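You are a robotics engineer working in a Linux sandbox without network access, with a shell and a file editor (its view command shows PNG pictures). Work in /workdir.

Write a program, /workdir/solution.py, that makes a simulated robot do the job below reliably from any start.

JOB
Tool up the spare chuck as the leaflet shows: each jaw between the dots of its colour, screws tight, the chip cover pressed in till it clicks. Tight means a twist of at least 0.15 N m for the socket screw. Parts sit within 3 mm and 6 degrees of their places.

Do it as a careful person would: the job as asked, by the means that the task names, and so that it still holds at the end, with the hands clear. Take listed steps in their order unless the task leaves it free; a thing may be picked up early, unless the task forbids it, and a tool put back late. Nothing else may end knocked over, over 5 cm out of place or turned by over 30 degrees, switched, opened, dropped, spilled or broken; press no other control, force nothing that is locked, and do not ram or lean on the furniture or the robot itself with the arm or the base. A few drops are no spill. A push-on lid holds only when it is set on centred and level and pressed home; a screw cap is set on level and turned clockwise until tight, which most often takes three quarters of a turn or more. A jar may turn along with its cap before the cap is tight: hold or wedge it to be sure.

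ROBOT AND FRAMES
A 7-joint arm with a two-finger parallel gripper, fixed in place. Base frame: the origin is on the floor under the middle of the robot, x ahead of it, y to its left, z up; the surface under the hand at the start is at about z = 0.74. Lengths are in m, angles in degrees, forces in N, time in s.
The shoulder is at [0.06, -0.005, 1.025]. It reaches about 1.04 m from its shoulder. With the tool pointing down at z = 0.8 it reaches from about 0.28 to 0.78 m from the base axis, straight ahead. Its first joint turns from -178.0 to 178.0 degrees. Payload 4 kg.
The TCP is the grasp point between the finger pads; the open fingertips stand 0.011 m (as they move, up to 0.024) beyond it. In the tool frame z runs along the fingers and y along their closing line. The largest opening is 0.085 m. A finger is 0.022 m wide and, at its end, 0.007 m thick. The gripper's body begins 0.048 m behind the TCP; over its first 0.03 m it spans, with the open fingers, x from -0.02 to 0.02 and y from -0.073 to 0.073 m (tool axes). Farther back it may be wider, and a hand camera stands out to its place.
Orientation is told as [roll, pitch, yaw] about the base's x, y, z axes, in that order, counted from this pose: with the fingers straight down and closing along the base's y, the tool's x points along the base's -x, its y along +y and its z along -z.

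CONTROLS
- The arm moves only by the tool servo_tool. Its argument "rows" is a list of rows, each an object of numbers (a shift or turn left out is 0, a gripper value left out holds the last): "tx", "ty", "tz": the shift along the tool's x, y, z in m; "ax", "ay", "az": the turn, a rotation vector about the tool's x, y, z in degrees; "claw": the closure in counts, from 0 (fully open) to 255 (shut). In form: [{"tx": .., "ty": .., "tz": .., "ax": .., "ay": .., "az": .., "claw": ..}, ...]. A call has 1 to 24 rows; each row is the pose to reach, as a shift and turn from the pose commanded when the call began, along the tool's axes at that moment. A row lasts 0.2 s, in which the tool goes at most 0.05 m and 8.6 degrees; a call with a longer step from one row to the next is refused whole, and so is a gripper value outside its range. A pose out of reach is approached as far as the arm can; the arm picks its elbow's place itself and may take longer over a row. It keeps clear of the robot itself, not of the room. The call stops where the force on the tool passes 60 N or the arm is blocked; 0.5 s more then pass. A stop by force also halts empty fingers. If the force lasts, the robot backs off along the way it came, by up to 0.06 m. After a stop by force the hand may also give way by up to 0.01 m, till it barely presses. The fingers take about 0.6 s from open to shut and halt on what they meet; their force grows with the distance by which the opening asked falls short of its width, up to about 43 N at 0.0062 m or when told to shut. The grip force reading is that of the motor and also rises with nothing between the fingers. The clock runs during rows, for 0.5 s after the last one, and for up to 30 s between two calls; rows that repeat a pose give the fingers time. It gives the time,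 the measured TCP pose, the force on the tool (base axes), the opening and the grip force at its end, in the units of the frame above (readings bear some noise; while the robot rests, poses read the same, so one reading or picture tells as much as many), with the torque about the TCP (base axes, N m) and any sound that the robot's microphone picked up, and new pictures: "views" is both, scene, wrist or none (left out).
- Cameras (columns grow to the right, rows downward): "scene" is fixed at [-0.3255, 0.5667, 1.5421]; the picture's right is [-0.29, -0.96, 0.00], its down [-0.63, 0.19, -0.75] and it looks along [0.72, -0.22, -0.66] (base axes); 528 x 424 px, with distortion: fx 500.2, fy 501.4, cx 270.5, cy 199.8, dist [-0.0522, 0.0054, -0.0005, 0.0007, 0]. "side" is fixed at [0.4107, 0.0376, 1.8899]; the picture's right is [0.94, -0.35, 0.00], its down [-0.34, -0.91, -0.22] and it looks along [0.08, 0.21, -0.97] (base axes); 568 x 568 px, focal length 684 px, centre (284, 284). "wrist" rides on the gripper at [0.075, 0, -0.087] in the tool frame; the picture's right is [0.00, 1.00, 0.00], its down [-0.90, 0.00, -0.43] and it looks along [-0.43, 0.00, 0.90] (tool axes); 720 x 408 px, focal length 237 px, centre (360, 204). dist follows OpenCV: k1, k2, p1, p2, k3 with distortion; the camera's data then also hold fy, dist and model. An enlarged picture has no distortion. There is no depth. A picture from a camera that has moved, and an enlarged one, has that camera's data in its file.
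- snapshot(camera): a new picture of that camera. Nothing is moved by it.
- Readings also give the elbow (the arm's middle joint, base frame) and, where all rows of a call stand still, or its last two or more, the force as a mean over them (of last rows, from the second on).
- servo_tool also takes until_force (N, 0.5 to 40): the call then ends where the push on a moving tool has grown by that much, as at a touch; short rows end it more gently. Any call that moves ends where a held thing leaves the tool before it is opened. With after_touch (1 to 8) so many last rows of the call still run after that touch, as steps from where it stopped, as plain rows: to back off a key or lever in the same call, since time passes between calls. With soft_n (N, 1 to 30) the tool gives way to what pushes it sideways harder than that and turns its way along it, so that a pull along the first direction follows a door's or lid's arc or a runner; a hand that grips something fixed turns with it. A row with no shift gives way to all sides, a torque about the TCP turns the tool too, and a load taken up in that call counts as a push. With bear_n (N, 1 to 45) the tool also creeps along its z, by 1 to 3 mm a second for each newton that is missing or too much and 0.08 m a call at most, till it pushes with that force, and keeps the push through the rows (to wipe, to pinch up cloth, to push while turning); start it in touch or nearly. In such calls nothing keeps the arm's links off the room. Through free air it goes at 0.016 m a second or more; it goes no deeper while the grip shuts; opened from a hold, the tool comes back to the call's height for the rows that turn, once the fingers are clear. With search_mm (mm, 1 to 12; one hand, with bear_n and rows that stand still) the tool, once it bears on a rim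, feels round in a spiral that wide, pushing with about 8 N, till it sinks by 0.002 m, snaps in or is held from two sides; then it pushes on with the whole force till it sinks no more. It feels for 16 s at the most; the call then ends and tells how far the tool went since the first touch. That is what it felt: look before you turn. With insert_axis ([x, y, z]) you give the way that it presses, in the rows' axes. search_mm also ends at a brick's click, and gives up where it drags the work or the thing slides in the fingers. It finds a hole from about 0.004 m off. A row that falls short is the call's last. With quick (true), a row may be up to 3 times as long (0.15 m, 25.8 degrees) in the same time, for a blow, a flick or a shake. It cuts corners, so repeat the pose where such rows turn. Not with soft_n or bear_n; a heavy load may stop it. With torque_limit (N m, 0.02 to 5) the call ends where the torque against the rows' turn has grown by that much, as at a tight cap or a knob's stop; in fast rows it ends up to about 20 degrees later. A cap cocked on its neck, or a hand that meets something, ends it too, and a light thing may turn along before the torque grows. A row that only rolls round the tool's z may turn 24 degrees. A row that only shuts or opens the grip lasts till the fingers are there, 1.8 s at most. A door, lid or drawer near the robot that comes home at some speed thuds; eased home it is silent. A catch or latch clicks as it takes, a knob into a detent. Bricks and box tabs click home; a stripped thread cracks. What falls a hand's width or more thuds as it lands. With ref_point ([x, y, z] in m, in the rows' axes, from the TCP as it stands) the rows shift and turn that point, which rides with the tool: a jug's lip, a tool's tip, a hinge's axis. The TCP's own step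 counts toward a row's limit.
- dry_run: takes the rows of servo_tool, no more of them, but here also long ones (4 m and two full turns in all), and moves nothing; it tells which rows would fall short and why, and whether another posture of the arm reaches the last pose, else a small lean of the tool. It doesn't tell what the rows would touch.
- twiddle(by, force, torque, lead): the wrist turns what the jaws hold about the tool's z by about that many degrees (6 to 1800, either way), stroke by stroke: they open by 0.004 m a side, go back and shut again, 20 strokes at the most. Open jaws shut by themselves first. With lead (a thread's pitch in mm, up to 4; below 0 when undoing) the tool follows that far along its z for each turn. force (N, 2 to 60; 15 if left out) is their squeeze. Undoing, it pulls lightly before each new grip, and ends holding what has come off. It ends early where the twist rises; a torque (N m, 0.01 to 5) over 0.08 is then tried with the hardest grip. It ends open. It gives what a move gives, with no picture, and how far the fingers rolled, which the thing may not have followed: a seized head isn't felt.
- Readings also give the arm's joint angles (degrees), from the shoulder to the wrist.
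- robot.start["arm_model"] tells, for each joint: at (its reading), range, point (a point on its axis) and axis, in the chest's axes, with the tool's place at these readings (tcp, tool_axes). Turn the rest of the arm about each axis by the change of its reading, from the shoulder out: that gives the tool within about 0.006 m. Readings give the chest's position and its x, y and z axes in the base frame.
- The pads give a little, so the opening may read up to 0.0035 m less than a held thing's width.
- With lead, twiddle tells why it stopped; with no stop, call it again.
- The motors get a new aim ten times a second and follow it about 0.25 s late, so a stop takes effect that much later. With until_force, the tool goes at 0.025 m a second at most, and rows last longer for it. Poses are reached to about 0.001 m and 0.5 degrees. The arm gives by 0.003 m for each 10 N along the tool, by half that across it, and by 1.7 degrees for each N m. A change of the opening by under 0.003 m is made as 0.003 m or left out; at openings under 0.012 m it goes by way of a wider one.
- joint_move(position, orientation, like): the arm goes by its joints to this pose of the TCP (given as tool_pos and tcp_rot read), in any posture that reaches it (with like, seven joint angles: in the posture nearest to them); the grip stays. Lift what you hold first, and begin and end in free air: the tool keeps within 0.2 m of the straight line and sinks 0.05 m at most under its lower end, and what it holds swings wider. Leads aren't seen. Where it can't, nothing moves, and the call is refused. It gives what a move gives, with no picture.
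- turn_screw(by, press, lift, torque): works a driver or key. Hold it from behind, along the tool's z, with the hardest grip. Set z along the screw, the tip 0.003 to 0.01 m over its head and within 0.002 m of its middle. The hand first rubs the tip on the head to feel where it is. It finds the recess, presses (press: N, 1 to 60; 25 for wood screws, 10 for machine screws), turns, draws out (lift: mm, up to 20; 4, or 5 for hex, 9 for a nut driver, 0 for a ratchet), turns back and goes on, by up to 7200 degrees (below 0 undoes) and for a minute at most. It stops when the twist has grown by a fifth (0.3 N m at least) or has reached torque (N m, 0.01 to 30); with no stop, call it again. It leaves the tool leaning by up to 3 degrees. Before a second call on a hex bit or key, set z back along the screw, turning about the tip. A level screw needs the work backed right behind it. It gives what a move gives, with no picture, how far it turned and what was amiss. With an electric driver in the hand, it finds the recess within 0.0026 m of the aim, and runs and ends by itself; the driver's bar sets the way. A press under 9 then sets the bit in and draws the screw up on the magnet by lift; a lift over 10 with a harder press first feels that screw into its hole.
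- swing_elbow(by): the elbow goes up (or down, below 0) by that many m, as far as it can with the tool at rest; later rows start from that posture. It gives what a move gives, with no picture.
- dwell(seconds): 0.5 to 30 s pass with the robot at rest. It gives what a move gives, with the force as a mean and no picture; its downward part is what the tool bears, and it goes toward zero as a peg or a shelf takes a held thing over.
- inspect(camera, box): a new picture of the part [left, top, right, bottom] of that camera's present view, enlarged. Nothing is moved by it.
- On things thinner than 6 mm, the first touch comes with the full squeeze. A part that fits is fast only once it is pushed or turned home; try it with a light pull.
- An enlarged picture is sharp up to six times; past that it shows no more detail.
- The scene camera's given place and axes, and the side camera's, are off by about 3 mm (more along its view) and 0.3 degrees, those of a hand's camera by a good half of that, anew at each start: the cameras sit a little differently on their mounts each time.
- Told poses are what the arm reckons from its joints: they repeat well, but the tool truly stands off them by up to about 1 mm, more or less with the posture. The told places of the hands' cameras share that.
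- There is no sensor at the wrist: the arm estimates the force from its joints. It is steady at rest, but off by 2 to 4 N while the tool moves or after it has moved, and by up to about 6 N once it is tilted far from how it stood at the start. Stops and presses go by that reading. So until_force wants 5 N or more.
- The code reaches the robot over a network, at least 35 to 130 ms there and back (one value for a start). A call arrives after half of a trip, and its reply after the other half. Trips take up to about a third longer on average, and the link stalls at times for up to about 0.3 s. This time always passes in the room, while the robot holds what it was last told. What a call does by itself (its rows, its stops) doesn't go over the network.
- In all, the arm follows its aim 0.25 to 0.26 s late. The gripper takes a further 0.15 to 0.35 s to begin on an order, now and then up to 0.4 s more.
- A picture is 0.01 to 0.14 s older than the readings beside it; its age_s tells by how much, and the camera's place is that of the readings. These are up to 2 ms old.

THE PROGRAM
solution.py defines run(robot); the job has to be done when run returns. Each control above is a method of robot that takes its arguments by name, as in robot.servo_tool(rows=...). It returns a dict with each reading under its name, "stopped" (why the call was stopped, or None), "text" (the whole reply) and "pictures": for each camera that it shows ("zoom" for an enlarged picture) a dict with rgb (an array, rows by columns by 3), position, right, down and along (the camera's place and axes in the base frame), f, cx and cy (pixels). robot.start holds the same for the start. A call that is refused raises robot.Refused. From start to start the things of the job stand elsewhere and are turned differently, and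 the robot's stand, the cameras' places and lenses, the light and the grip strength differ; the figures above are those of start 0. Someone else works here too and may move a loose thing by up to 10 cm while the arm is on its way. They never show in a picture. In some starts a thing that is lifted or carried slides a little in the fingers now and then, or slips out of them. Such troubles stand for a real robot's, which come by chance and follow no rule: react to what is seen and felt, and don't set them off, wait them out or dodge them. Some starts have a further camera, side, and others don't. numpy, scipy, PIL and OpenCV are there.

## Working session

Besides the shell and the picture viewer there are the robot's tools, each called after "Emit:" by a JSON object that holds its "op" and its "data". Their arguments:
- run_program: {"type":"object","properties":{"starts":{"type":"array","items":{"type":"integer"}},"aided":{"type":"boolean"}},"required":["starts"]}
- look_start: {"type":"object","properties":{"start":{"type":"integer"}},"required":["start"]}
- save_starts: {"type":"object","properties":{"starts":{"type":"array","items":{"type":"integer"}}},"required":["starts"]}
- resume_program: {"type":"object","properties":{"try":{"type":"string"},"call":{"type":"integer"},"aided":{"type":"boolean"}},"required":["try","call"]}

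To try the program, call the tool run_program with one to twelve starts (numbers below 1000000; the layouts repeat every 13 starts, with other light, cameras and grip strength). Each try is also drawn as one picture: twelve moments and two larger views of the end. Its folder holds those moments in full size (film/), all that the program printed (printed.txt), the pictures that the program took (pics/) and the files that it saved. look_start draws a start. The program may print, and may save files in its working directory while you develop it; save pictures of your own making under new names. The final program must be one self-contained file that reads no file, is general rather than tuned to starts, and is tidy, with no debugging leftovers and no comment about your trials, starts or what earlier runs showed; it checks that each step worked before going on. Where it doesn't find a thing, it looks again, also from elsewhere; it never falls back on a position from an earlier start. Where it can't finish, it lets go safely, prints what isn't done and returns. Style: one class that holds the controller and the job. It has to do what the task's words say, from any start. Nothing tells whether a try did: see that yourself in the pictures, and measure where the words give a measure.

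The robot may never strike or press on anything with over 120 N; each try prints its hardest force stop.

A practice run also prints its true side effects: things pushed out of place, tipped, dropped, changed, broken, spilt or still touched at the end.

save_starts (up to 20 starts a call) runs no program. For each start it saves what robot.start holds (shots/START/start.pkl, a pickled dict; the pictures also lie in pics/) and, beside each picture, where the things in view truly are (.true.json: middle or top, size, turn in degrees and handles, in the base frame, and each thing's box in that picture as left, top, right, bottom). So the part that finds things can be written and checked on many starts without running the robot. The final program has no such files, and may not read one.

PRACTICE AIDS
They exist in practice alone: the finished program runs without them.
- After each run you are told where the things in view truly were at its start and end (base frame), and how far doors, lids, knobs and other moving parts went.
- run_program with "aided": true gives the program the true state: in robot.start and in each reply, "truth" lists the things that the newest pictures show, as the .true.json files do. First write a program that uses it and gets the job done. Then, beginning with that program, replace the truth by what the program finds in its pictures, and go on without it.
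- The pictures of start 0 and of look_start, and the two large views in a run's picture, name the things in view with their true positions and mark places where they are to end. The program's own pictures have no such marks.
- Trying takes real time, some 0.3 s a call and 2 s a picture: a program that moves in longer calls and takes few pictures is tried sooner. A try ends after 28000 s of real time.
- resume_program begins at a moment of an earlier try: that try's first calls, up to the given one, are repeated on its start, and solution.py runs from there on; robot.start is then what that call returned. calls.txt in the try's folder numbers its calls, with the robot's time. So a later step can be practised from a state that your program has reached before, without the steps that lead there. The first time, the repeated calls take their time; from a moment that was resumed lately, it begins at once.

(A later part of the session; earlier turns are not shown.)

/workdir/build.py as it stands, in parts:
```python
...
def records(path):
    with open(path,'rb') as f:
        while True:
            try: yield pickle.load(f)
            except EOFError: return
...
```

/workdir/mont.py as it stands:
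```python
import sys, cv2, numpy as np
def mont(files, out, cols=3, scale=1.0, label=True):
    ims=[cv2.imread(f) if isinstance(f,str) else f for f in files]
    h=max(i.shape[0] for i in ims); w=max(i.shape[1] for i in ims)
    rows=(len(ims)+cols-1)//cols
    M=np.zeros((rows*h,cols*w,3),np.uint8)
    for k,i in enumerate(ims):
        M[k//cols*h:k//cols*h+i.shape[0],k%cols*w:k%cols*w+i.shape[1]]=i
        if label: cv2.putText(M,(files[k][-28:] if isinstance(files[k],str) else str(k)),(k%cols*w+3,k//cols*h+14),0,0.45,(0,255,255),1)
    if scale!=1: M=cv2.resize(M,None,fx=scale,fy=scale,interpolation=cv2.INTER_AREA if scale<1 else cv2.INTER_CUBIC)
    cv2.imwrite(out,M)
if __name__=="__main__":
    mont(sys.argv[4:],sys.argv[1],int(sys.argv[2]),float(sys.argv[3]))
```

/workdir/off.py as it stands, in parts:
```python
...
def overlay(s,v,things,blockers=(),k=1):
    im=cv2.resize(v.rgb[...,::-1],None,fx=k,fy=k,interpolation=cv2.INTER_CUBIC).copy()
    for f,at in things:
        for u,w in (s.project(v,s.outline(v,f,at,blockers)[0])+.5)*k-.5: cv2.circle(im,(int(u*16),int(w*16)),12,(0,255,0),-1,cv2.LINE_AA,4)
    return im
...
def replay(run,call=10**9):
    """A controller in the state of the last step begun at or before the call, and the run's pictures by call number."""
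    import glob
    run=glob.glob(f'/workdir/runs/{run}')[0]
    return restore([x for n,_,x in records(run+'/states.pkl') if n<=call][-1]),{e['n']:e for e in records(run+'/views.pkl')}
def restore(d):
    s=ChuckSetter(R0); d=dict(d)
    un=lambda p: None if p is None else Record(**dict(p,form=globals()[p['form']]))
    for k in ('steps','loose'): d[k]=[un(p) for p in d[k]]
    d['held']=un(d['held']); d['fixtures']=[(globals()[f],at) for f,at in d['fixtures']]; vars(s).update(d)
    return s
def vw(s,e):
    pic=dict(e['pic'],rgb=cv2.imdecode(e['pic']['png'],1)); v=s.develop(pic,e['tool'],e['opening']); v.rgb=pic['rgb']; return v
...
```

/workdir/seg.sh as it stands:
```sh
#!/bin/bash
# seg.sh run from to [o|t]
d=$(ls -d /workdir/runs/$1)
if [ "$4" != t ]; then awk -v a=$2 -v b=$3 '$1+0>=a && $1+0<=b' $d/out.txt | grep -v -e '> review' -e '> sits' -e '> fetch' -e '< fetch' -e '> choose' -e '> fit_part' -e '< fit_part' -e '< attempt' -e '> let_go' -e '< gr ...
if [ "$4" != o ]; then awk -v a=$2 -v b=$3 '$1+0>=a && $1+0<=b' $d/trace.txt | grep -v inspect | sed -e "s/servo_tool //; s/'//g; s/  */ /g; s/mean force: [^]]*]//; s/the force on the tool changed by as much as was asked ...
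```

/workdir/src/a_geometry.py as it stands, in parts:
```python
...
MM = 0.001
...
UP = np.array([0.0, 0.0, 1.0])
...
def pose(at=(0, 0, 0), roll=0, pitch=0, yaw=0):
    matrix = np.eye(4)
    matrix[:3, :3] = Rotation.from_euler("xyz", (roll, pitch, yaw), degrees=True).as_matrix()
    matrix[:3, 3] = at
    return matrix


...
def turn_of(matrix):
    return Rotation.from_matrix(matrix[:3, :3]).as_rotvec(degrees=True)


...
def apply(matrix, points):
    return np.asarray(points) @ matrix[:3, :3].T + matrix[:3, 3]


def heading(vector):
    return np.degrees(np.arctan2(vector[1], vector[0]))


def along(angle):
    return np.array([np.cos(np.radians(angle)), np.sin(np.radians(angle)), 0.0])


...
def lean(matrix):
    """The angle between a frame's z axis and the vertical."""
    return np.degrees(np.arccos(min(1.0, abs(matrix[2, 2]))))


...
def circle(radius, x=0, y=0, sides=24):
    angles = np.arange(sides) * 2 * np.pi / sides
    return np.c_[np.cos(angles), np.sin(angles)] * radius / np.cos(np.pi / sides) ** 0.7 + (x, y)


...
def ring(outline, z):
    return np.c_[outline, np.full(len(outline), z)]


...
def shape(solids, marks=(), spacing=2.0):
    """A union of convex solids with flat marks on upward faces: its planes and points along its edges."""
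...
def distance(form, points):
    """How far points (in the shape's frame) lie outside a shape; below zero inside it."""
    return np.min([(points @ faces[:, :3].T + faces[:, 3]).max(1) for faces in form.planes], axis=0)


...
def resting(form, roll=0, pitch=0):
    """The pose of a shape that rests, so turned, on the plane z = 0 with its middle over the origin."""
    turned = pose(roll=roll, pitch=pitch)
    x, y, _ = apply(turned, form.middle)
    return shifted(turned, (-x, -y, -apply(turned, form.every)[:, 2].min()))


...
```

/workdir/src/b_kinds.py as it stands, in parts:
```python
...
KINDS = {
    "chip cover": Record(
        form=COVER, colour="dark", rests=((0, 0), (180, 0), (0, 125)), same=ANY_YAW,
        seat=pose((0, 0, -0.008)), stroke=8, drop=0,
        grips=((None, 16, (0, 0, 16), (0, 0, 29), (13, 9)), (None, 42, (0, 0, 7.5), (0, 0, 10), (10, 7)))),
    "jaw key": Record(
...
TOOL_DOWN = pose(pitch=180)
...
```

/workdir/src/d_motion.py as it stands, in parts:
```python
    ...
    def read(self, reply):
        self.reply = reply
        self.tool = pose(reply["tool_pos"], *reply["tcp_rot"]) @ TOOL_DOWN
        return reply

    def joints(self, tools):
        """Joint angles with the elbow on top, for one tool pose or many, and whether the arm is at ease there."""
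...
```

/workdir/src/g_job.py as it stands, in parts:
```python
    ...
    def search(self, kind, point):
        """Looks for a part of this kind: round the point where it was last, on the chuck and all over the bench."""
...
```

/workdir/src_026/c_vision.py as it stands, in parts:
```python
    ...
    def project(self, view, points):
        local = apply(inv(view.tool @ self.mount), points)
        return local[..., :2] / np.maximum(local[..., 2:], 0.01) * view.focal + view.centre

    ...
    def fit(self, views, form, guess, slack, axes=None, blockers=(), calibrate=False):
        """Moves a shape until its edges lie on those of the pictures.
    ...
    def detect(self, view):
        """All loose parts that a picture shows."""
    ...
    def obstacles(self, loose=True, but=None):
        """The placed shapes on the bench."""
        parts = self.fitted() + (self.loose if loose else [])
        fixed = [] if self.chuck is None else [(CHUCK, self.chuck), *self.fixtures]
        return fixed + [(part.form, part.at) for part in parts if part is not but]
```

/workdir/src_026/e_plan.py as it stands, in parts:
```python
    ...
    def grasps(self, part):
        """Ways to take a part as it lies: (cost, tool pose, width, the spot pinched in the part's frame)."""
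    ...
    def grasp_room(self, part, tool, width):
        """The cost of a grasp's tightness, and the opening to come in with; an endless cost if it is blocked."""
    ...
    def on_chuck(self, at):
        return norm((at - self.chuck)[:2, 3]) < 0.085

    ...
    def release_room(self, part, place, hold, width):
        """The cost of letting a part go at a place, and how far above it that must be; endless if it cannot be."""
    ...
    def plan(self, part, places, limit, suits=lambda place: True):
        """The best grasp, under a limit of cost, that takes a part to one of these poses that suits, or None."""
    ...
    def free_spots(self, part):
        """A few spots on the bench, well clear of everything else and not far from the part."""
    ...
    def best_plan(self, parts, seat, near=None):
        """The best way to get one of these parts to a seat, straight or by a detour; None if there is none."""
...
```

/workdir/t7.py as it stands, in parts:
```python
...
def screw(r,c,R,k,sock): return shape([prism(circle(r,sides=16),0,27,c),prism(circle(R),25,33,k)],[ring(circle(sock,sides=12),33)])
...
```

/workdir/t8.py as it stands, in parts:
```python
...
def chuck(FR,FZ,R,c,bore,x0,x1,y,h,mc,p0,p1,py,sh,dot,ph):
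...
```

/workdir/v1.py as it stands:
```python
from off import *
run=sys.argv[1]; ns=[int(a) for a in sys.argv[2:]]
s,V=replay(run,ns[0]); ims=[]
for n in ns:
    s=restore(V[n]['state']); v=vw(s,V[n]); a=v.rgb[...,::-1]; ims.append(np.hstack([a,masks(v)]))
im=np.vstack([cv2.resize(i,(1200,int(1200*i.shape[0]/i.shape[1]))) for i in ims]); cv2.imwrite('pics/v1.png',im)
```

View /workdir/pics/m.png

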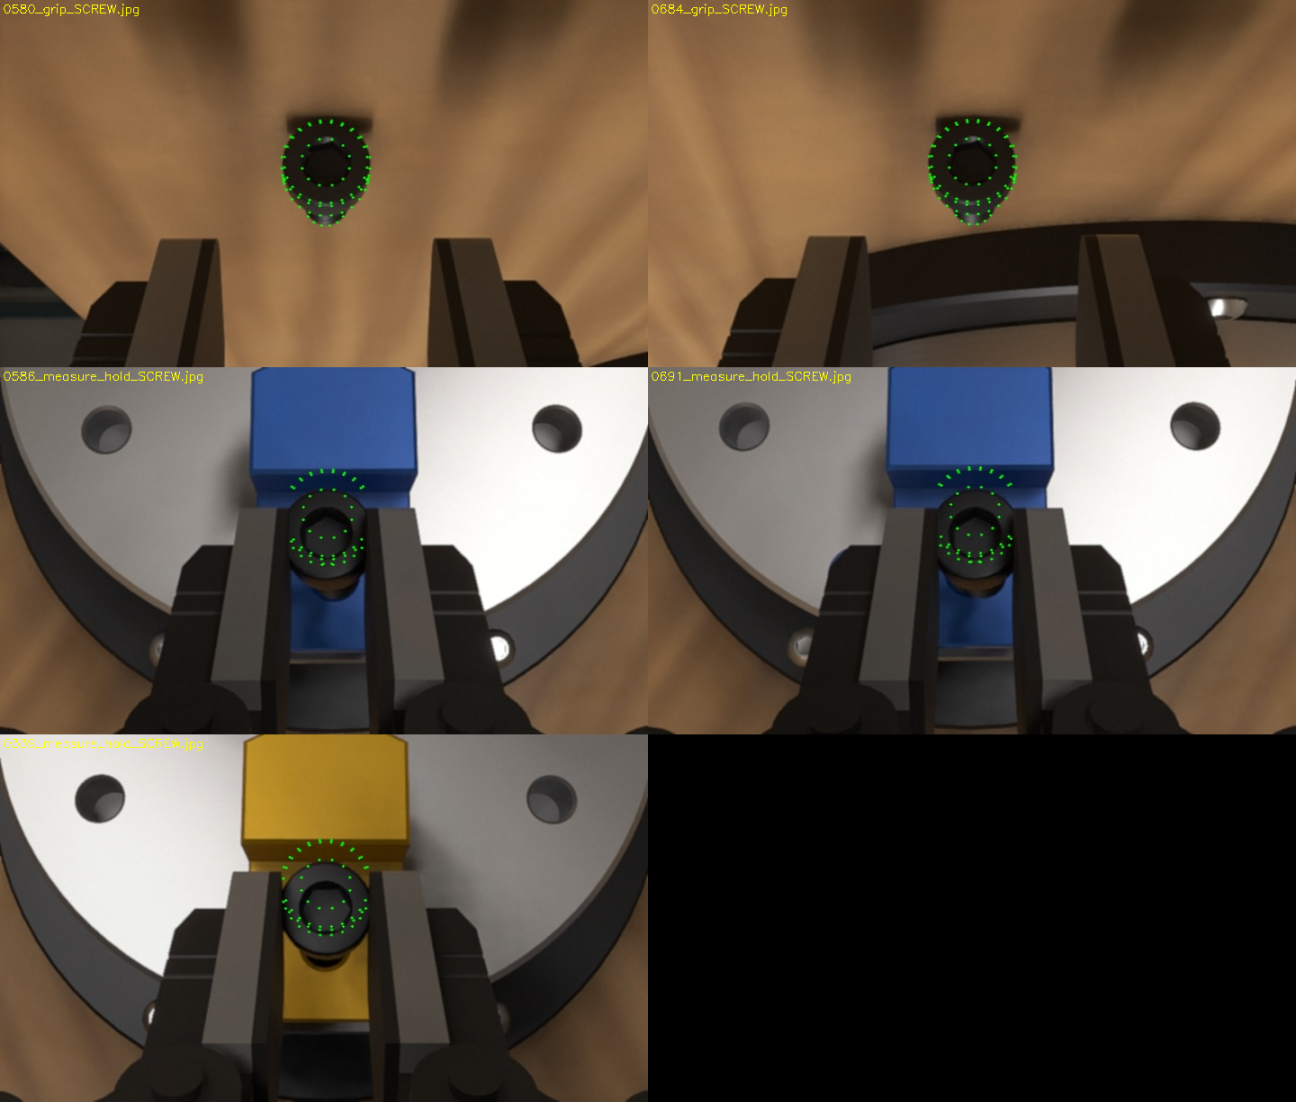

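```bash
cd /workdir && cat > v3.py <<'E'
from off import *
run=sys.argv[1]; ns=[int(a) for a in sys.argv[2:]]
s,V=replay(run,ns[0]); ims=[]; N=sorted(V)
for n in ns:
    s=restore(V[n]['state']); v=vw(s,V[n]); nx=V[N[N.index(n)+1]]['state']['held']
    hold=nx['hold'] if nx else s.held.hold
    im=overlay(s,v,[(s.held.form,v.tool@hold)],k=2)
    st=next(x for x in s.steps if not x.done)
    for u,w in (s.project(v,apply(st.station,ring(circle(5.1,66,0,24),28)*MM))+.5)*2-.5: cv2.circle(im,(int(u),int(w)),2,(0,0,255),-1)
    tip=(v.tool@hold)[:3,3]
    for u,w in (s.project(v,apply(v.tool@hold,ring(circle(3.7,0,0,16),0)*MM))+.5)*2-.5: cv2.circle(im,(int(u),int(w)),2,(0,255,255),-1)
    print(n,(tip-st.at[:3,3])*1e3,lean(v.tool@hold),apply(inv(v.tool),tip)*1e3)
    h,w=im.shape[:2]; ims.append(im[h//2-250:h//2+330,w//2-210:w//2+210])
while len(ims)%3: ims.append(0*ims[0])
cv2.imwrite('pics/v1.png',np.vstack([np.hstack(ims[i:i+3]) for i in range(0,len(ims),3)]))
E
python3 v3.py 028_start403 339 586 592 600 691 697
```

```text
339 [ 0.083  0.896 36.294] 0.2726312044694598 [-15.392  -0.011  44.462]
586 [ 0.857  1.04  35.981] 0.1718307281442312 [-14.639  -0.08   45.929]
592 [ 0.027  0.431 19.693] 0.30576685949986987 [-14.6    -0.134  45.992]
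600 [ 1.337  0.16  19.269] 0.04693764157677485 [-14.531  -0.147  46.259]
691 [-0.132 -0.786 35.859] 0.45872656624764935 [-14.699  -0.046  45.908]
697 [-0.082  0.264 19.754] 0.3969457968769385 [-14.697  -0.081  46.005]
```

View /workdir/pics/v1.png

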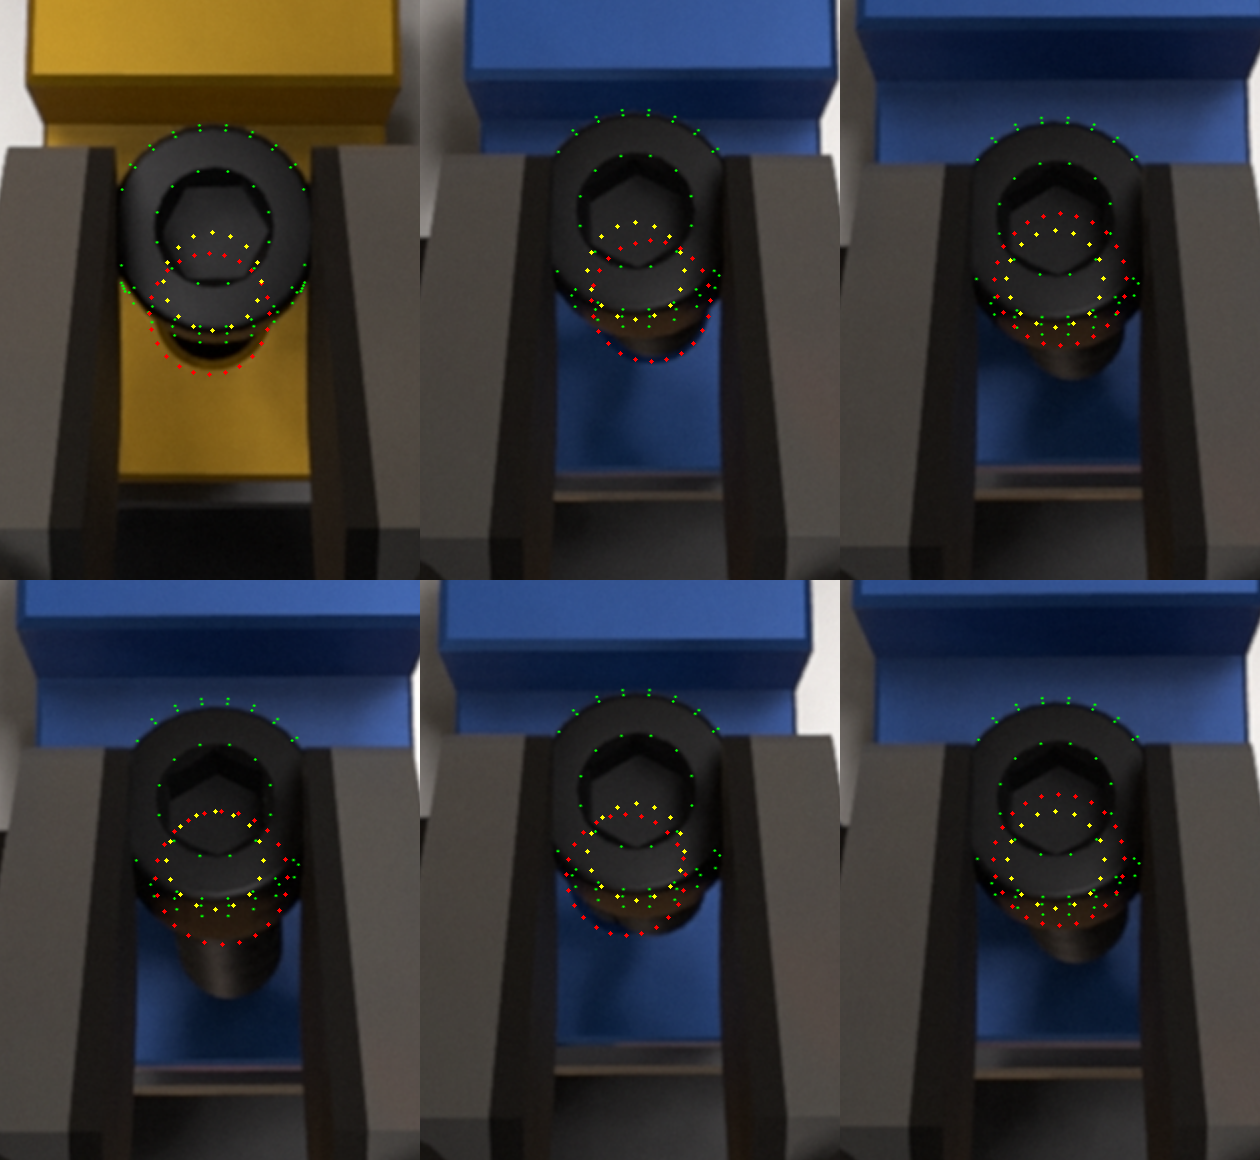

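```bash
cd /workdir && cat > ls1.py <<'E'
import sys,glob,re,numpy as np
for d in sorted(sum((glob.glob(f'/workdir/runs/{a}*') for a in sys.argv[1:]),[])):
    L=open(d+'/out.txt').read().split('\n')
    T={int(l.split()[0]):l for l in open(d+'/trace.txt')}
    for i,l in enumerate(L):
        m=re.search(r'> grip plan\(screw@\[([^\]]*)\]/l(\d+).*tilt (\d+).*tool <\[([^\]]*)\]',l)
        if m and int(m.group(2))>60 and int(m.group(3))>20:
            n=int(l.split()[0]); c=T.get(n+5,'')
            if "'rows': 1}" not in c: continue
            z=float(re.search(r't [\d.]+ \[([^\]]*)\]',c).group(1).split()[2]); op=float(re.search(r' op ([\d.]+)',c).group(1)); g=float(re.search(r' g ([\d.]+)',c).group(1))
            rest=[]
            for k in L[i+1:]:
                if '< let_go' in k or 'FAIL' in k: break
                rest.append(k)
            looks=len({k.split()[0] for k in rest if 'measure_hold' in k}); sh=[float(re.search(r'share ([\d.]+)',k).group(1)) for k in rest if 'measure_hold' in k][:3]
            p=np.array(m.group(1).split(),float); t=np.array(m.group(4).split(),float)
            print(d[-12:].replace('_start',':'),n,'tilt',m.group(3),'back %.1f z %.1f'%(np.linalg.norm((t-p)[:2])*1e3,(t[2]-.74)*1e3),'dz %.1f op %.1f g%.0f'%((z-t[2])*1e3,op*1e3,g),'looks',looks,max(sh+[0]),'FAIL' if 'FAIL' in k else '')
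E
python3 ls1.py 017 020 026 028
```

```text
s/017:0 397 tilt 42 back 25.2 z 26.3 dz 0.2 op 13.3 g42 looks 1 0.54 
s/017:0 496 tilt 32 back 21.1 z 27.2 dz 0.1 op 12.9 g43 looks 1 0.41 
/017:10 520 tilt 22 back 17.0 z 28.3 dz -0.1 op 12.7 g29 looks 4 0.2 
/017:11 374 tilt 42 back 25.3 z 27.4 dz -0.1 op 13.3 g43 looks 0 0 FAIL
/017:11 392 tilt 42 back 25.3 z 27.4 dz 0.0 op 11.2 g43 looks 1 0.46 
/017:12 930 tilt 22 back 17.0 z 27.2 dz 0.4 op 12.7 g27 looks 4 0.33 
/017:12 1005 tilt 32 back 21.1 z 27.0 dz -0.7 op 12.7 g28 looks 1 0.35 
s/017:2 372 tilt 42 back 25.2 z 27.9 dz -0.4 op 13.3 g40 looks 4 0.41 
s/017:3 387 tilt 42 back 25.3 z 27.0 dz -0.3 op 13.2 g41 looks 1 0.62 
s/017:5 395 tilt 22 back 20.8 z 27.9 dz 0.3 op 13.3 g26 looks 2 0.3 
s/017:6 437 tilt 32 back 21.1 z 26.6 dz 0.2 op 13.3 g30 looks 1 0.27 
s/017:7 421 tilt 42 back 25.2 z 26.6 dz 0.5 op 12.4 g35 looks 1 0.54 
020:200 303 tilt 22 back 20.8 z 28.7 dz 0.1 op 13.3 g32 looks 1 0.26 
020:201 296 tilt 32 back 21.0 z 27.1 dz 0.1 op 13.2 g24 looks 1 0.33 
020:202 338 tilt 42 back 25.3 z 25.3 dz 0.3 op 12.7 g43 looks 1 0.29 
020:203 485 tilt 22 back 20.8 z 26.6 dz 0.0 op 13.1 g35 looks 1 0.45 
020:203 944 tilt 22 back 20.7 z 46.6 dz 0.0 op 12.8 g35 looks 1 0.39 
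020:205 346 tilt 42 back 25.3 z 28.0 dz 0.6 op 11.5 g40 looks 1 0.51 FAIL
020:206 311 tilt 42 back 25.2 z 26.5 dz 0.0 op 13.2 g31 looks 1 0.52 
020:207 356 tilt 32 back 21.1 z 27.8 dz 0.4 op 12.9 g25 looks 1 0.53 
020:208 253 tilt 42 back 25.3 z 25.5 dz -0.1 op 13.3 g35 looks 1 0.63 
020:208 328 tilt 42 back 25.2 z 25.5 dz 0.3 op 12.5 g35 looks 1 0.5 
020:209 327 tilt 32 back 21.0 z 27.0 dz 0.7 op 13.2 g42 looks 1 0.6 
020:210 400 tilt 32 back 21.0 z 28.1 dz -0.4 op 13.3 g34 looks 1 0.53 
020:211 322 tilt 32 back 21.0 z 28.8 dz 0.4 op 11.6 g26 looks 1 0.29 
026:300 873 tilt 32 back 21.1 z 27.4 dz -0.1 op 13.3 g28 looks 1 0.5 
026:301 1141 tilt 32 back 21.1 z 28.1 dz -0.3 op 13.3 g31 looks 1 0.48 
026:302 385 tilt 42 back 25.3 z 27.8 dz 0.7 op 0.0 g25 looks 0 0 FAIL
026:302 403 tilt 42 back 25.2 z 27.8 dz 0.2 op 11.7 g32 looks 1 0.43 
026:304 519 tilt 22 back 20.7 z 27.1 dz 0.2 op 13.2 g42 looks 1 0.36 
026:305 1487 tilt 32 back 21.1 z 26.7 dz 0.0 op 13.3 g25 looks 0 0 FAIL
026:305 1544 tilt 42 back 25.2 z 25.7 dz 0.1 op 12.7 g25 looks 1 0.56 
026:306 349 tilt 42 back 25.2 z 26.8 dz -0.3 op 12.5 g34 looks 1 0.62 
026:307 507 tilt 22 back 20.7 z 27.8 dz -0.4 op 13.2 g28 looks 1 0.34 
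026:309 736 tilt 42 back 25.2 z 26.4 dz 0.3 op 11.3 g27 looks 1 0.48 
026:310 358 tilt 42 back 25.2 z 25.3 dz 0.1 op 13.2 g32 looks 1 0.58 
026:311 602 tilt 32 back 21.0 z 27.1 dz -0.5 op 12.8 g27 looks 1 0.45 
028:400 392 tilt 42 back 25.2 z 26.6 dz 0.1 op 12.2 g32 looks 1 0.62 
028:401 420 tilt 42 back 25.1 z 26.7 dz 0.4 op 13.3 g33 looks 1 0.42 
028:402 371 tilt 32 back 21.1 z 27.3 dz -0.2 op 12.7 g44 looks 1 0.45 
028:403 330 tilt 42 back 25.2 z 26.6 dz -0.4 op 13.3 g27 looks 1 0.53 
028:403 577 tilt 42 back 25.2 z 26.6 dz 0.7 op 11.7 g27 looks 10 0.55 
028:403 681 tilt 42 back 25.2 z 26.6 dz 0.6 op 11.7 g26 looks 10 0.47 
028:404 382 tilt 32 back 21.1 z 27.4 dz -0.3 op 13.3 g30 looks 1 0.41 
028:405 323 tilt 32 back 21.1 z 27.5 dz 0.2 op 13.2 g37 looks 1 0.31 
028:406 437 tilt 42 back 25.3 z 26.5 dz -0.5 op 13.2 g33 looks 1 0.39 
028:408 485 tilt 22 back 20.8 z 27.8 dz 0.2 op 13.3 g27 looks 1 0.28 
028:409 369 tilt 32 back 21.0 z 27.5 dz -0.1 op 13.2 g45 looks 1 0.4 
028:410 560 tilt 42 back 25.2 z 26.5 dz 0.4 op 11.7 g30 looks 1 0.53 
```

```bash
cd /workdir && cat > v4.py <<'E'
from off import *
import glob
def test(s,v,turns):
    part,blockers=s.held,s.obstacles(loose=False); s.tool=v.tool
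    at=s.tool@part.hold
    x,_,z=-(UP+at[:3,:3]@part.at[2,:3])@s.tool[:3,:3]
    axes=s.tool@pose(apply(part.hold,part.spot),pitch=heading((z,x))); out=[]
    for t in turns:
        g=axes@pose(pitch=t)@inv(axes)@at
        f,sh=s.fit([v],part.form,g,(0.45,0.3,0.9,1.5,2,1.5),axes,blockers)
        out.append('%3.0f:%.2f'%(turn_of(inv(axes)@f@inv(at)@axes)[1],sh))
    return ' '.join(out)
for run in sys.argv[1:]:
  for d in sorted(glob.glob('runs/'+run)):
    for e in records(d+'/views.pkl'):
        h=e['state']['held']
        if 'measure_hold' in e['who'] and h and h['form']=='SCREW' and 'set_down' not in e['who'] and abs(e['tool'][2,2])<.95:
            s=restore(e['state']); v=vw(s,e)
            print(d[-3:],e['n'],'tilt %.0f'%lean(e['tool']),test(s,v,(-24,-16,-10,-5,0,5,10,16,24)))
E
python3 v4.py '028*'
```

```text
400 401 tilt 41 -24:0.18 -16:0.20 -10:0.32  -4:0.40  -0:0.63   6:0.70  10:0.55  16:0.48  23:0.28
401 429 tilt 41 -23:0.16 -16:0.28 -10:0.41  -3:0.38  -0:0.50   5:0.66  10:0.58  15:0.44  24:0.16
402 380 tilt 51 -25:0.29 -15:0.17  -9:0.35  -4:0.38   0:0.52   3:0.34   9:0.55  15:0.33  24:0.12
403 339 tilt 41 -24:0.16 -16:0.21 -10:0.31  -4:0.56   0:0.65   5:0.52  10:0.52  16:0.47  23:0.39
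403 586 tilt 41 -23:0.16 -16:0.19 -10:0.27  -5:0.38   0:0.53   5:0.56  10:0.52  16:0.44  24:0.31
403 592 tilt 41 -24:0.15 -15:0.23 -10:0.21  -5:0.35  -0:0.51   5:0.56  10:0.55  16:0.40  24:0.26
403 594 tilt 41 -24:0.15 -16:0.29 -10:0.31  -5:0.35   0:0.51   5:0.30  10:0.48  16:0.26  24:0.24
403 600 tilt 41 -24:0.15 -15:0.36 -12:0.29  -6:0.37   0:0.35   5:0.35  10:0.29  16:0.30  24:0.21
403 606 tilt 41 -21:0.36 -16:0.18 -10:0.19  -5:0.27   0:0.29   5:0.26  10:0.36  16:0.20  24:0.33
403 612 tilt 41 -23:0.28 -16:0.22 -10:0.24  -5:0.18  -0:0.24   5:0.17  10:0.26  16:0.26  24:0.22
403 618 tilt 41 -22:0.38 -16:0.12 -10:0.10  -5:0.22   0:0.31   5:0.26  10:0.21  16:0.24  24:0.19
403 624 tilt 41 -26:0.29 -16:0.13 -10:0.04  -5:0.22  -0:0.19   5:0.06  10:0.00  16:0.00  24:0.16
403 630 tilt 41 -24:0.14 -16:0.18 -10:0.23  -5:0.27  -0:0.31   5:0.02  10:0.12  16:0.14  24:0.13
403 636 tilt 41 -24:0.28 -16:0.20 -10:0.12  -5:0.20   0:0.16   5:0.25  10:0.02  16:0.17  24:0.02
403 691 tilt 41 -23:0.29 -15:0.28 -10:0.25  -5:0.45  -0:0.27   5:0.63  10:0.57  16:0.36  24:0.31
403 697 tilt 41 -24:0.13 -15:0.28 -10:0.22  -5:0.29  -0:0.35   5:0.35  10:0.40  16:0.38  23:0.25
403 699 tilt 41 -23:0.13 -15:0.21 -10:0.35  -5:0.40  -0:0.39   5:0.44  10:0.36  16:0.34  23:0.23
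403 705 tilt 41 -24:0.21 -16:0.36 -11:0.17  -6:0.38  -0:0.33   5:0.30  10:0.29  16:0.20  24:0.36
403 711 tilt 41 -23:0.19 -16:0.30 -11:0.29  -5:0.20  -0:0.10   5:0.26  10:0.21  16:0.22  24:0.23
403 717 tilt 41 -22:0.30 -16:0.18 -10:0.23  -5:0.25  -0:0.27   5:0.26  10:0.31  16:0.34  24:0.22
403 723 tilt 41 -23:0.41 -17:0.25 -10:0.17  -6:0.18   0:0.18   5:0.13  10:0.21  16:0.16  24:0.04
403 729 tilt 41 -24:0.27 -16:0.25 -10:0.03  -5:0.00  -0:0.00   5:0.27  10:0.07  16:0.06  24:0.16
403 735 tilt 41 -24:0.13 -17:0.06 -10:0.02  -5:0.27  -0:0.14   5:0.13  10:0.19  16:0.12  24:0.08
403 741 tilt 41 -24:0.13 -16:0.18 -10:0.29  -5:0.16   0:0.18   5:0.23  10:0.33  16:0.02  24:0.08
404 391 tilt 51 -24:0.21 -16:0.12  -9:0.23  -4:0.29   0:0.54   4:0.39  10:0.18  15:0.38  24:0.11
405 332 tilt 51 -23:0.27 -16:0.18 -10:0.25  -4:0.30   0:0.44   4:0.39  10:0.36  16:0.35  24:0.34
406 446 tilt 41 -23:0.30 -17:0.34  -9:0.39  -5:0.21   0:0.35   5:0.38  10:0.30  16:0.31  25:0.29
408 494 tilt 61 -23:0.13 -16:0.27  -9:0.30  -4:0.26   1:0.38   3:0.29   9:0.30  15:0.16  24:0.23
409 378 tilt 51 -24:0.29 -16:0.14  -9:0.38  -3:0.47   0:0.65   4:0.45   9:0.37  16:0.40  23:0.30
410 570 tilt 41 -23:0.21 -16:0.27 -10:0.39  -5:0.38  -0:0.61   6:0.63  10:0.43  16:0.48  24:0.24
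```

```bash
cd /workdir && W=260 ./seg.sh 028_start403 768 795 o | grep -v "shows\|colour" | head; cat t10.py | head -40; python3 v1.py 028_start403 776 793
```

```text
 770 1183.6 > do screw (blue)
 770 1183.6 > search screw [0.4382 0.3774 0.8361]
 785 1211.8 < review [] cpu 0.9
 785 1211.8 > hunt screw [view, view, view, view, view, view]
 793 1230.5 < review [screw@[0.3787 0.388 0.7566]/l0/s1.15] cpu 0.5
 793 1230.5 ! FAIL choose RuntimeError('it cannot be taken as it lies')
 793 1230.5 ! FAIL do RuntimeError('it cannot be taken as it lies')
 793 1230.5 > recover
 794 1259.0 > audit
# planner offline on the recorded surveys
from off import *
for st in map(int,sys.argv[1:]):
    L=pickle.load(open(f'runs/007_start{st}/log.pkl','rb')); s=ChuckSetter(R0); t0=time.time()
    V=[viewof(s,e) for e in L if e['tag']=='survey']; th=L[-1]['things']
    s.chuck,s.stations=s.spot_chuck(V); s.fixtures=s.find_fixtures(V); s.review(V); s.spots=s.find_spots(V); s.list_steps()
    print(st,st%13,'chuck',s.chuck[:2,3],len(s.loose),'parts',len(s.spots),'spots',round(time.time()-t0,1))
    s.tool=V[3].tool; s.reply=dict(s.reply); s.reply['joint angles']=s.joints(s.tool)[0][0]
    for step in s.steps:
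      kind,seat=step.kind,step.at
      for hop in range(4):
        t0=time.time()
        parts=[p for p in s.loose if p.kind==kind]
        pl=s.best_plan(parts,seat); t1=time.time()
        if not pl: print('   NO PLAN',kind,[(middle(p),round(lean(p.at))) for p in parts],round(t1-t0,1)); break
        hold=inv(pl.tool)@pl.part.at; goal=pl.place@inv(hold); direct=s.on_chuck(pl.place); drop=s.release_room(pl.part,pl.place,hold,pl.width)[1]
        try:
            s.route(pl.tool@pose((0,0,-.08)),hand_boxes(pl.opening)); s.tool=shifted(pl.tool,.035*UP); s.reply['joint angles']=s.joints(s.tool)[0][0]
            s.loose=[p for p in s.loose if p is not pl.part]; pl.part.hold=hold; s.held=pl.part; s.reply['opening']=pl.width
            s.route(shifted(goal,(KINDS[kind].stroke*MM+.018)*UP),s.burden()); r=''
        except RuntimeError as e: r=str(e)
        sp=apply(hold,pl.spot)*1000; sp[2]=fingertip(pl.width)*1000-sp[2]
        if pl.cost>30 or r or t1-t0>3 or not direct: print('   %-10s %s lean %2d cost %3d tilt %2d/%2d w %.3f op %.3f x %.1f d %.1f drop %d cpu %.1f+%.1f %s'%(kind,middle(pl.part),lean(pl.part.at),pl.cost,lean(pl.tool),lean(goal),pl.width,pl.opening,sp[0],sp[2],drop*1000,t1-t0,time.time()-t1,r),'' if direct else 'DETOUR %s lean %d'%(pl.place[:3,3],lean(pl.place)))
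        s.held=None; s.loose=[p for p in s.loose if p is not pl.part]; pl.part.at=pl.place; s.tool=shifted(goal,.1*UP); s.reply['joint angles']=s.joints(s.tool)[0][0]
        if direct: step.placed=True; break
        s.loose.append(pl.part)
```

View /workdir/pics/v1.png

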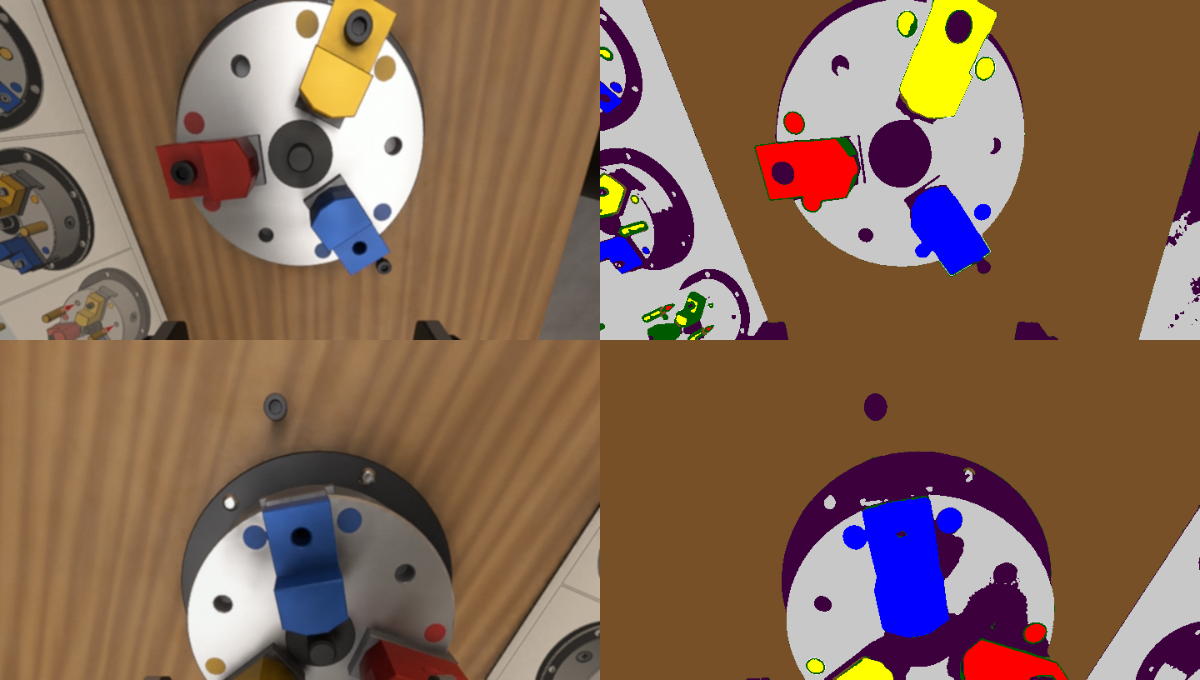

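```bash
cd /workdir && cat > v5.py <<'E'
from off import *
s,V=replay('028_start403',793); e=V[793]; s=restore(e['state']); v=vw(s,e); s.tool=e['tool']; s.reply=dict(s.reply); s.reply['joint angles']=s.joints(s.tool)[0][0]
p=s.detect(v)[0]; s.loose.append(p); print(p.at, len(s.spots), s.free_spots(p))
st=next(x for x in s.steps if not x.done)
G=list(s.grasps(p)); print(len(G))
import collections
C=collections.Counter()
for c,t,w,sp in G:
    ok=s.joints(t)[1][0]; r=s.grasp_room(p,t,w)[0] if ok else np.inf
    C[(round(w*1e3),round(lean(t)),bool(ok),bool(np.isfinite(r)))]+=1
print(sorted((k,n) for k,n in C.items() if k[3]))
spots=s.free_spots(p)
places=[pose(spot,yaw=yaw)@resting(p.form,0,83) for spot in spots for yaw in range(0,360,45)]
t0=time.time(); pl=s.plan(p,places,np.inf); print(pl and (pl.cost,lean(pl.tool),pl.width),time.time()-t0)
E
python3 v5.py
```

```text
[[ 1.    -0.    -0.     0.379]
 [-0.    -1.    -0.     0.388]
 [ 0.     0.    -1.     0.773]
 [ 0.     0.     0.     1.   ]] 36 [array([0.309, 0.342, 0.74 ]), array([0.311, 0.515, 0.74 ]), array([0.23 , 0.441, 0.74 ])]
912
[((7, 0, True, True), 24), ((7, 7, True, True), 39), ((7, 14, True, True), 28), ((7, 22, True, True), 28), ((7, 32, True, True), 30), ((7, 42, True, True), 24), ((7, 52, True, True), 22), ((7, 62, True, True), 6), ((14, 0, True, True), 10), ((14, 7, True, True), 15), ((14, 14, True, True), 12)]
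None 0.5283136367797852
```

```bash
cd /workdir && cat > t12.py <<'E'
# planner coverage: every kind in every rest, at random places
from off import *
import glob
rng=np.random.default_rng(int(sys.argv[1])); only=sys.argv[3:] 
runs=sorted(glob.glob('runs/028*'))[:11]
def chain(s,p,step):
    out=[]
    for hop in range(4):
        t0=time.time(); pl=s.best_plan([p],step.at); dt=time.time()-t0
        if not pl: return out+['NOPLAN(%.0fs)'%dt]
        hold=inv(pl.tool)@p.at; goal=pl.place@inv(hold); drop=s.release_room(p,pl.place,hold,pl.width)[1]
        out.append('c%d w%d t%d/%d d%d%s'%(pl.cost,pl.width*1e3,lean(pl.tool),lean(goal),drop*1e3,' %.0fs'%dt if dt>8 else ''))
        if s.on_chuck(pl.place): return out
        p.at=pl.place
    return out+['LOOP']
for kind,traits in KINDS.items():
    if kind in('blue jaw','yellow jaw') or (only and kind.split()[-1] not in only): continue
    for rest in traits.rests:
        for k in range(int(sys.argv[2])):
            while True:
                d=runs[rng.integers(len(runs))]
                S=[x for n,name,x in records(d+'/states.pkl') if [q for q in x['steps'] if q['name']==name][0]['kind']==kind]
                if S: break
            s=restore(S[rng.integers(len(S))]); step=next(x for x in s.steps if not x.done)
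            s.loose=[q for q in s.loose if q.kind!=kind]; s.failed=[]
            while True:
                r=rng.uniform(.112,.14) if k%2 else rng.uniform(.14,.3); xy=s.chuck[:3,3]+r*along(rng.uniform(0,360)); xy[2]=s.bench
                at=pose(xy,yaw=rng.uniform(0,360))@resting(traits.form,*rest)
                if .4<norm(xy[:2]-s.shoulder[:2])<.8 and min(distance(f,apply(inv(a),apply(at,traits.form.points))).min() for f,a in s.obstacles())>.001: break
            p=Record(kind=kind,form=traits.form,at=at,score=1.5,astray=False); s.loose.append(p)
            s.tool=pose(xy+.2*UP)@TOOL_DOWN; s.reply=dict(s.reply); s.reply['joint angles']=s.joints(s.tool)[0][0]
            print(kind,rest,d[-3:],'r %.3f R %.2f'%(r,norm(xy[:2]-s.shoulder[:2])),chain(s,p,step),flush=True)
E
(python3 t12.py 1 4 cover key jaw > o1.txt &) ; timeout 550 python3 t12.py 1 6 screw post > o2.txt; cat o1.txt o2.txt
```

```text
chip cover (0, 0) 405 r 0.190 R 0.54 ['c0 w16 t0/0 d0']
chip cover (0, 0) 405 r 0.134 R 0.61 ['c0 w16 t0/0 d0']
chip cover (0, 0) 410 r 0.260 R 0.71 ['c10 w16 t7/7 d0']
chip cover (0, 0) 401 r 0.127 R 0.64 ['c7 w16 t0/0 d0']
chip cover (180, 0) 403 r 0.146 R 0.44 ['NOPLAN(18s)']
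chip cover (180, 0) 410 r 0.114 R 0.52 ['NOPLAN(23s)']
chip cover (180, 0) 402 r 0.222 R 0.55 ['NOPLAN(14s)']
chip cover (180, 0) 406 r 0.135 R 0.45 ['NOPLAN(17s)']
chip cover (0, 125) 409 r 0.268 R 0.55 ['NOPLAN(12s)']
chip cover (0, 125) 402 r 0.136 R 0.64 ['NOPLAN(22s)']
chip cover (0, 125) 403 r 0.184 R 0.72 ['NOPLAN(8s)']
screw (0, 83) 405 r 0.190 R 0.54 ['c10 w14 t0/0 d0', 'c118 w14 t31/51 d3']
screw (0, 83) 402 r 0.127 R 0.71 ['c34 w33 t0/0 d0', 'c117 w14 t31/51 d3']
screw (0, 83) 409 r 0.193 R 0.63 ['c19 w14 t0/0 d0', 'c104 w14 t42/40 d3']
screw (0, 83) 401 r 0.116 R 0.54 ['c39 w33 t0/0 d0', 'c102 w14 t42/40 d3']
screw (0, 83) 405 r 0.260 R 0.73 ['c127 w14 t42/40 d9']
screw (0, 83) 401 r 0.139 R 0.49 ['c36 w33 t0/0 d0', 'c105 w14 t42/40 d3']
screw (180, 0) 410 r 0.166 R 0.77 ['NOPLAN(8s)']
screw (180, 0) 403 r 0.129 R 0.51 ['NOPLAN(15s)']
screw (180, 0) 408 r 0.146 R 0.45 ['NOPLAN(14s)']
screw (180, 0) 404 r 0.130 R 0.63 ['NOPLAN(15s)']
screw (180, 0) 408 r 0.249 R 0.57 ['NOPLAN(10s)']
screw (180, 0) 406 r 0.117 R 0.69 ['NOPLAN(9s)']
stop post (0, 0) 407 r 0.141 R 0.48 ['c0 w16 t0/0 d0']
stop post (0, 0) 404 r 0.120 R 0.49 ['c2 w16 t0/0 d0']
stop post (0, 0) 409 r 0.144 R 0.50 ['c0 w16 t0/0 d0']
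stop post (0, 0) 410 r 0.137 R 0.52 ['c0 w16 t0/0 d0']
stop post (0, 0) 407 r 0.272 R 0.59 ['c1 w16 t0/0 d0']
stop post (0, 0) 408 r 0.131 R 0.70 ['c3 w16 t0/0 d0']
stop post (0, 90) 405 r 0.182 R 0.54 ['c9 w16 t0/0 d0', 'c86 w16 t42/47 d0']
stop post (0, 90) 404 r 0.124 R 0.63 ['NOPLAN(8s)']
stop post (0, 90) 400 r 0.195 R 0.43 ['c92 w16 t42/47 d0']
stop post (0, 90) 408 r 0.119 R 0.65 ['c42 w51 t14/0 d0', 'c91 w16 t42/47 d0']
stop post (0, 90) 409 r 0.213 R 0.41 ['c108 w16 t31/58 d0']
stop post (0, 90) 407 r 0.139 R 0.58 ['NOPLAN(9s)']
stop post (180, 0) 407 r 0.174 R 0.57 ['c69 w16 t62/27 d3', 'c90 w16 t42/47 d0']
stop post (180, 0) 408 r 0.134 R 0.47 ['c81 w16 t62/28 d3', 'c86 w16 t42/47 d0']
stop post (180, 0) 400 r 0.204 R 0.67 ['c78 w16 t62/28 d3', 'c83 w16 t42/47 d0']
stop post (180, 0) 408 r 0.133 R 0.70 ['c78 w16 t62/27 d3', 'c103 w16 t42/47 d0']
stop post (180, 0) 410 r 0.275 R 0.54 ['c80 w16 t52/37 d6', 'c99 w16 t42/47 d0']
stop post (180, 0) 400 r 0.131 R 0.49 ['c89 w16 t62/27 d3', 'c88 w16 t42/47 d0']
```

```bash
cd /workdir && sleep 120; tail -n +12 o1.txt; pgrep -f t12.py
```

```text
chip cover (0, 125) 405 r 0.132 R 0.48 ['NOPLAN(19s)']
jaw key (0, 0) 405 r 0.164 R 0.47 ['c19 w20 t0/0 d0']
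jaw key (0, 0) 408 r 0.129 R 0.71 ['NOPLAN(8s)']
jaw key (0, 0) 404 r 0.272 R 0.78 ['NOPLAN(1s)']
jaw key (0, 0) 402 r 0.134 R 0.66 ['c26 w20 t0/0 d0']
jaw key (90, 0) 403 r 0.191 R 0.41 ['c121 w12 t42/47 d0']
jaw key (90, 0) 406 r 0.112 R 0.64 ['c48 w12 t7/7 d0', 'c119 w12 t42/47 d0']
jaw key (90, 0) 406 r 0.241 R 0.59 ['c11 w12 t0/0 d0', 'c119 w12 t42/48 d0']
jaw key (90, 0) 405 r 0.124 R 0.51 ['c12 w12 t0/0 d0', 'c134 w12 t62/27 d0']
jaw key (0, 90) 400 r 0.195 R 0.43 ['c91 w20 t42/47 d0', 'c12 w20 t0/0 d0']
jaw key (0, 90) 408 r 0.119 R 0.65 ['c39 w16 t0/0 d0', 'c87 w16 t42/47 d0', 'c119 w12 t42/47 d0']
jaw key (0, 90) 409 r 0.213 R 0.41 ['c108 w20 t31/57 d3', 'c9 w20 t0/0 d0']
jaw key (0, 90) 407 r 0.115 R 0.49 ['c97 w20 t42/47 d0', 'c12 w20 t0/0 d0']
red jaw (0, 0) 401 r 0.174 R 0.74 ['c20 w30 t7/7 d0']
red jaw (0, 0) 403 r 0.134 R 0.63 ['c16 w30 t0/0 d0']
red jaw (0, 0) 408 r 0.187 R 0.63 ['c12 w24 t0/0 d0']
red jaw (0, 0) 405 r 0.133 R 0.66 ['c18 w24 t0/0 d0']
red jaw (90, 0) 410 r 0.275 R 0.54 ['c22 w24 t0/0 d0', 'c86 w24 t52/37 d0']
red jaw (90, 0) 402 r 0.130 R 0.51 ['c23 w54 t0/0 d0', 'c79 w24 t52/37 d0']
red jaw (90, 0) 405 r 0.243 R 0.61 ['c22 w54 t0/0 d0', 'c113 w24 t31/57 d0']
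red jaw (90, 0) 403 r 0.139 R 0.64 ['c78 w24 t52/37 d0']
red jaw (-90, 0) 409 r 0.173 R 0.66 ['c26 w24 t0/0 d0', 'c88 w24 t52/37 d0']
red jaw (-90, 0) 408 r 0.140 R 0.66 ['c25 w24 t0/0 d0', 'c114 w54 t62/27 d0']
red jaw (-90, 0) 403 r 0.211 R 0.59 ['c22 w24 t0/0 d0', 'c98 w24 t42/47 d0']
red jaw (-90, 0) 408 r 0.134 R 0.46 ['c25 w24 t0/0 d0', 'c81 w24 t52/37 d0']
red jaw (0, 90) 401 r 0.265 R 0.76 ['c20 w30 t14/14 d0', 'c115 w30 t62/28 d0']
red jaw (0, 90) 409 r 0.127 R 0.57 ['NOPLAN(9s)']
red jaw (0, 90) 409 r 0.145 R 0.51 ['c11 w30 t0/0 d0', 'c105 w30 t62/27 d0']
red jaw (0, 90) 405 r 0.126 R 0.65 ['c9 w30 t0/0 d0', 'c57 w30 t52/37 d0', 'c15 w30 t0/0 d0']
red jaw (180, 0) 406 r 0.182 R 0.69 ['c79 w54 t52/37 d0', 'c76 w24 t52/37 d0']
red jaw (180, 0) 406 r 0.133 R 0.44 ['c83 w54 t62/27 d0', 'c100 w24 t42/47 d0']
red jaw (180, 0) 401 r 0.145 R 0.52 ['c84 w54 t62/28 d0', 'c106 w54 t42/47 d0']
red jaw (180, 0) 401 r 0.137 R 0.61 ['c70 w30 t42/47 d0', 'c115 w30 t62/27 d0']
red jaw (180, 31) 401 r 0.294 R 0.48 ['c30 w30 t52/6 d0', 'c116 w30 t62/28 d0']
red jaw (180, 31) 410 r 0.129 R 0.75 ['NOPLAN(7s)']
red jaw (180, 31) 401 r 0.292 R 0.64 ['c104 w30 t6/52 d6', 'c114 w30 t62/27 d0']
red jaw (180, 31) 404 r 0.123 R 0.63 ['NOPLAN(13s)']
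```

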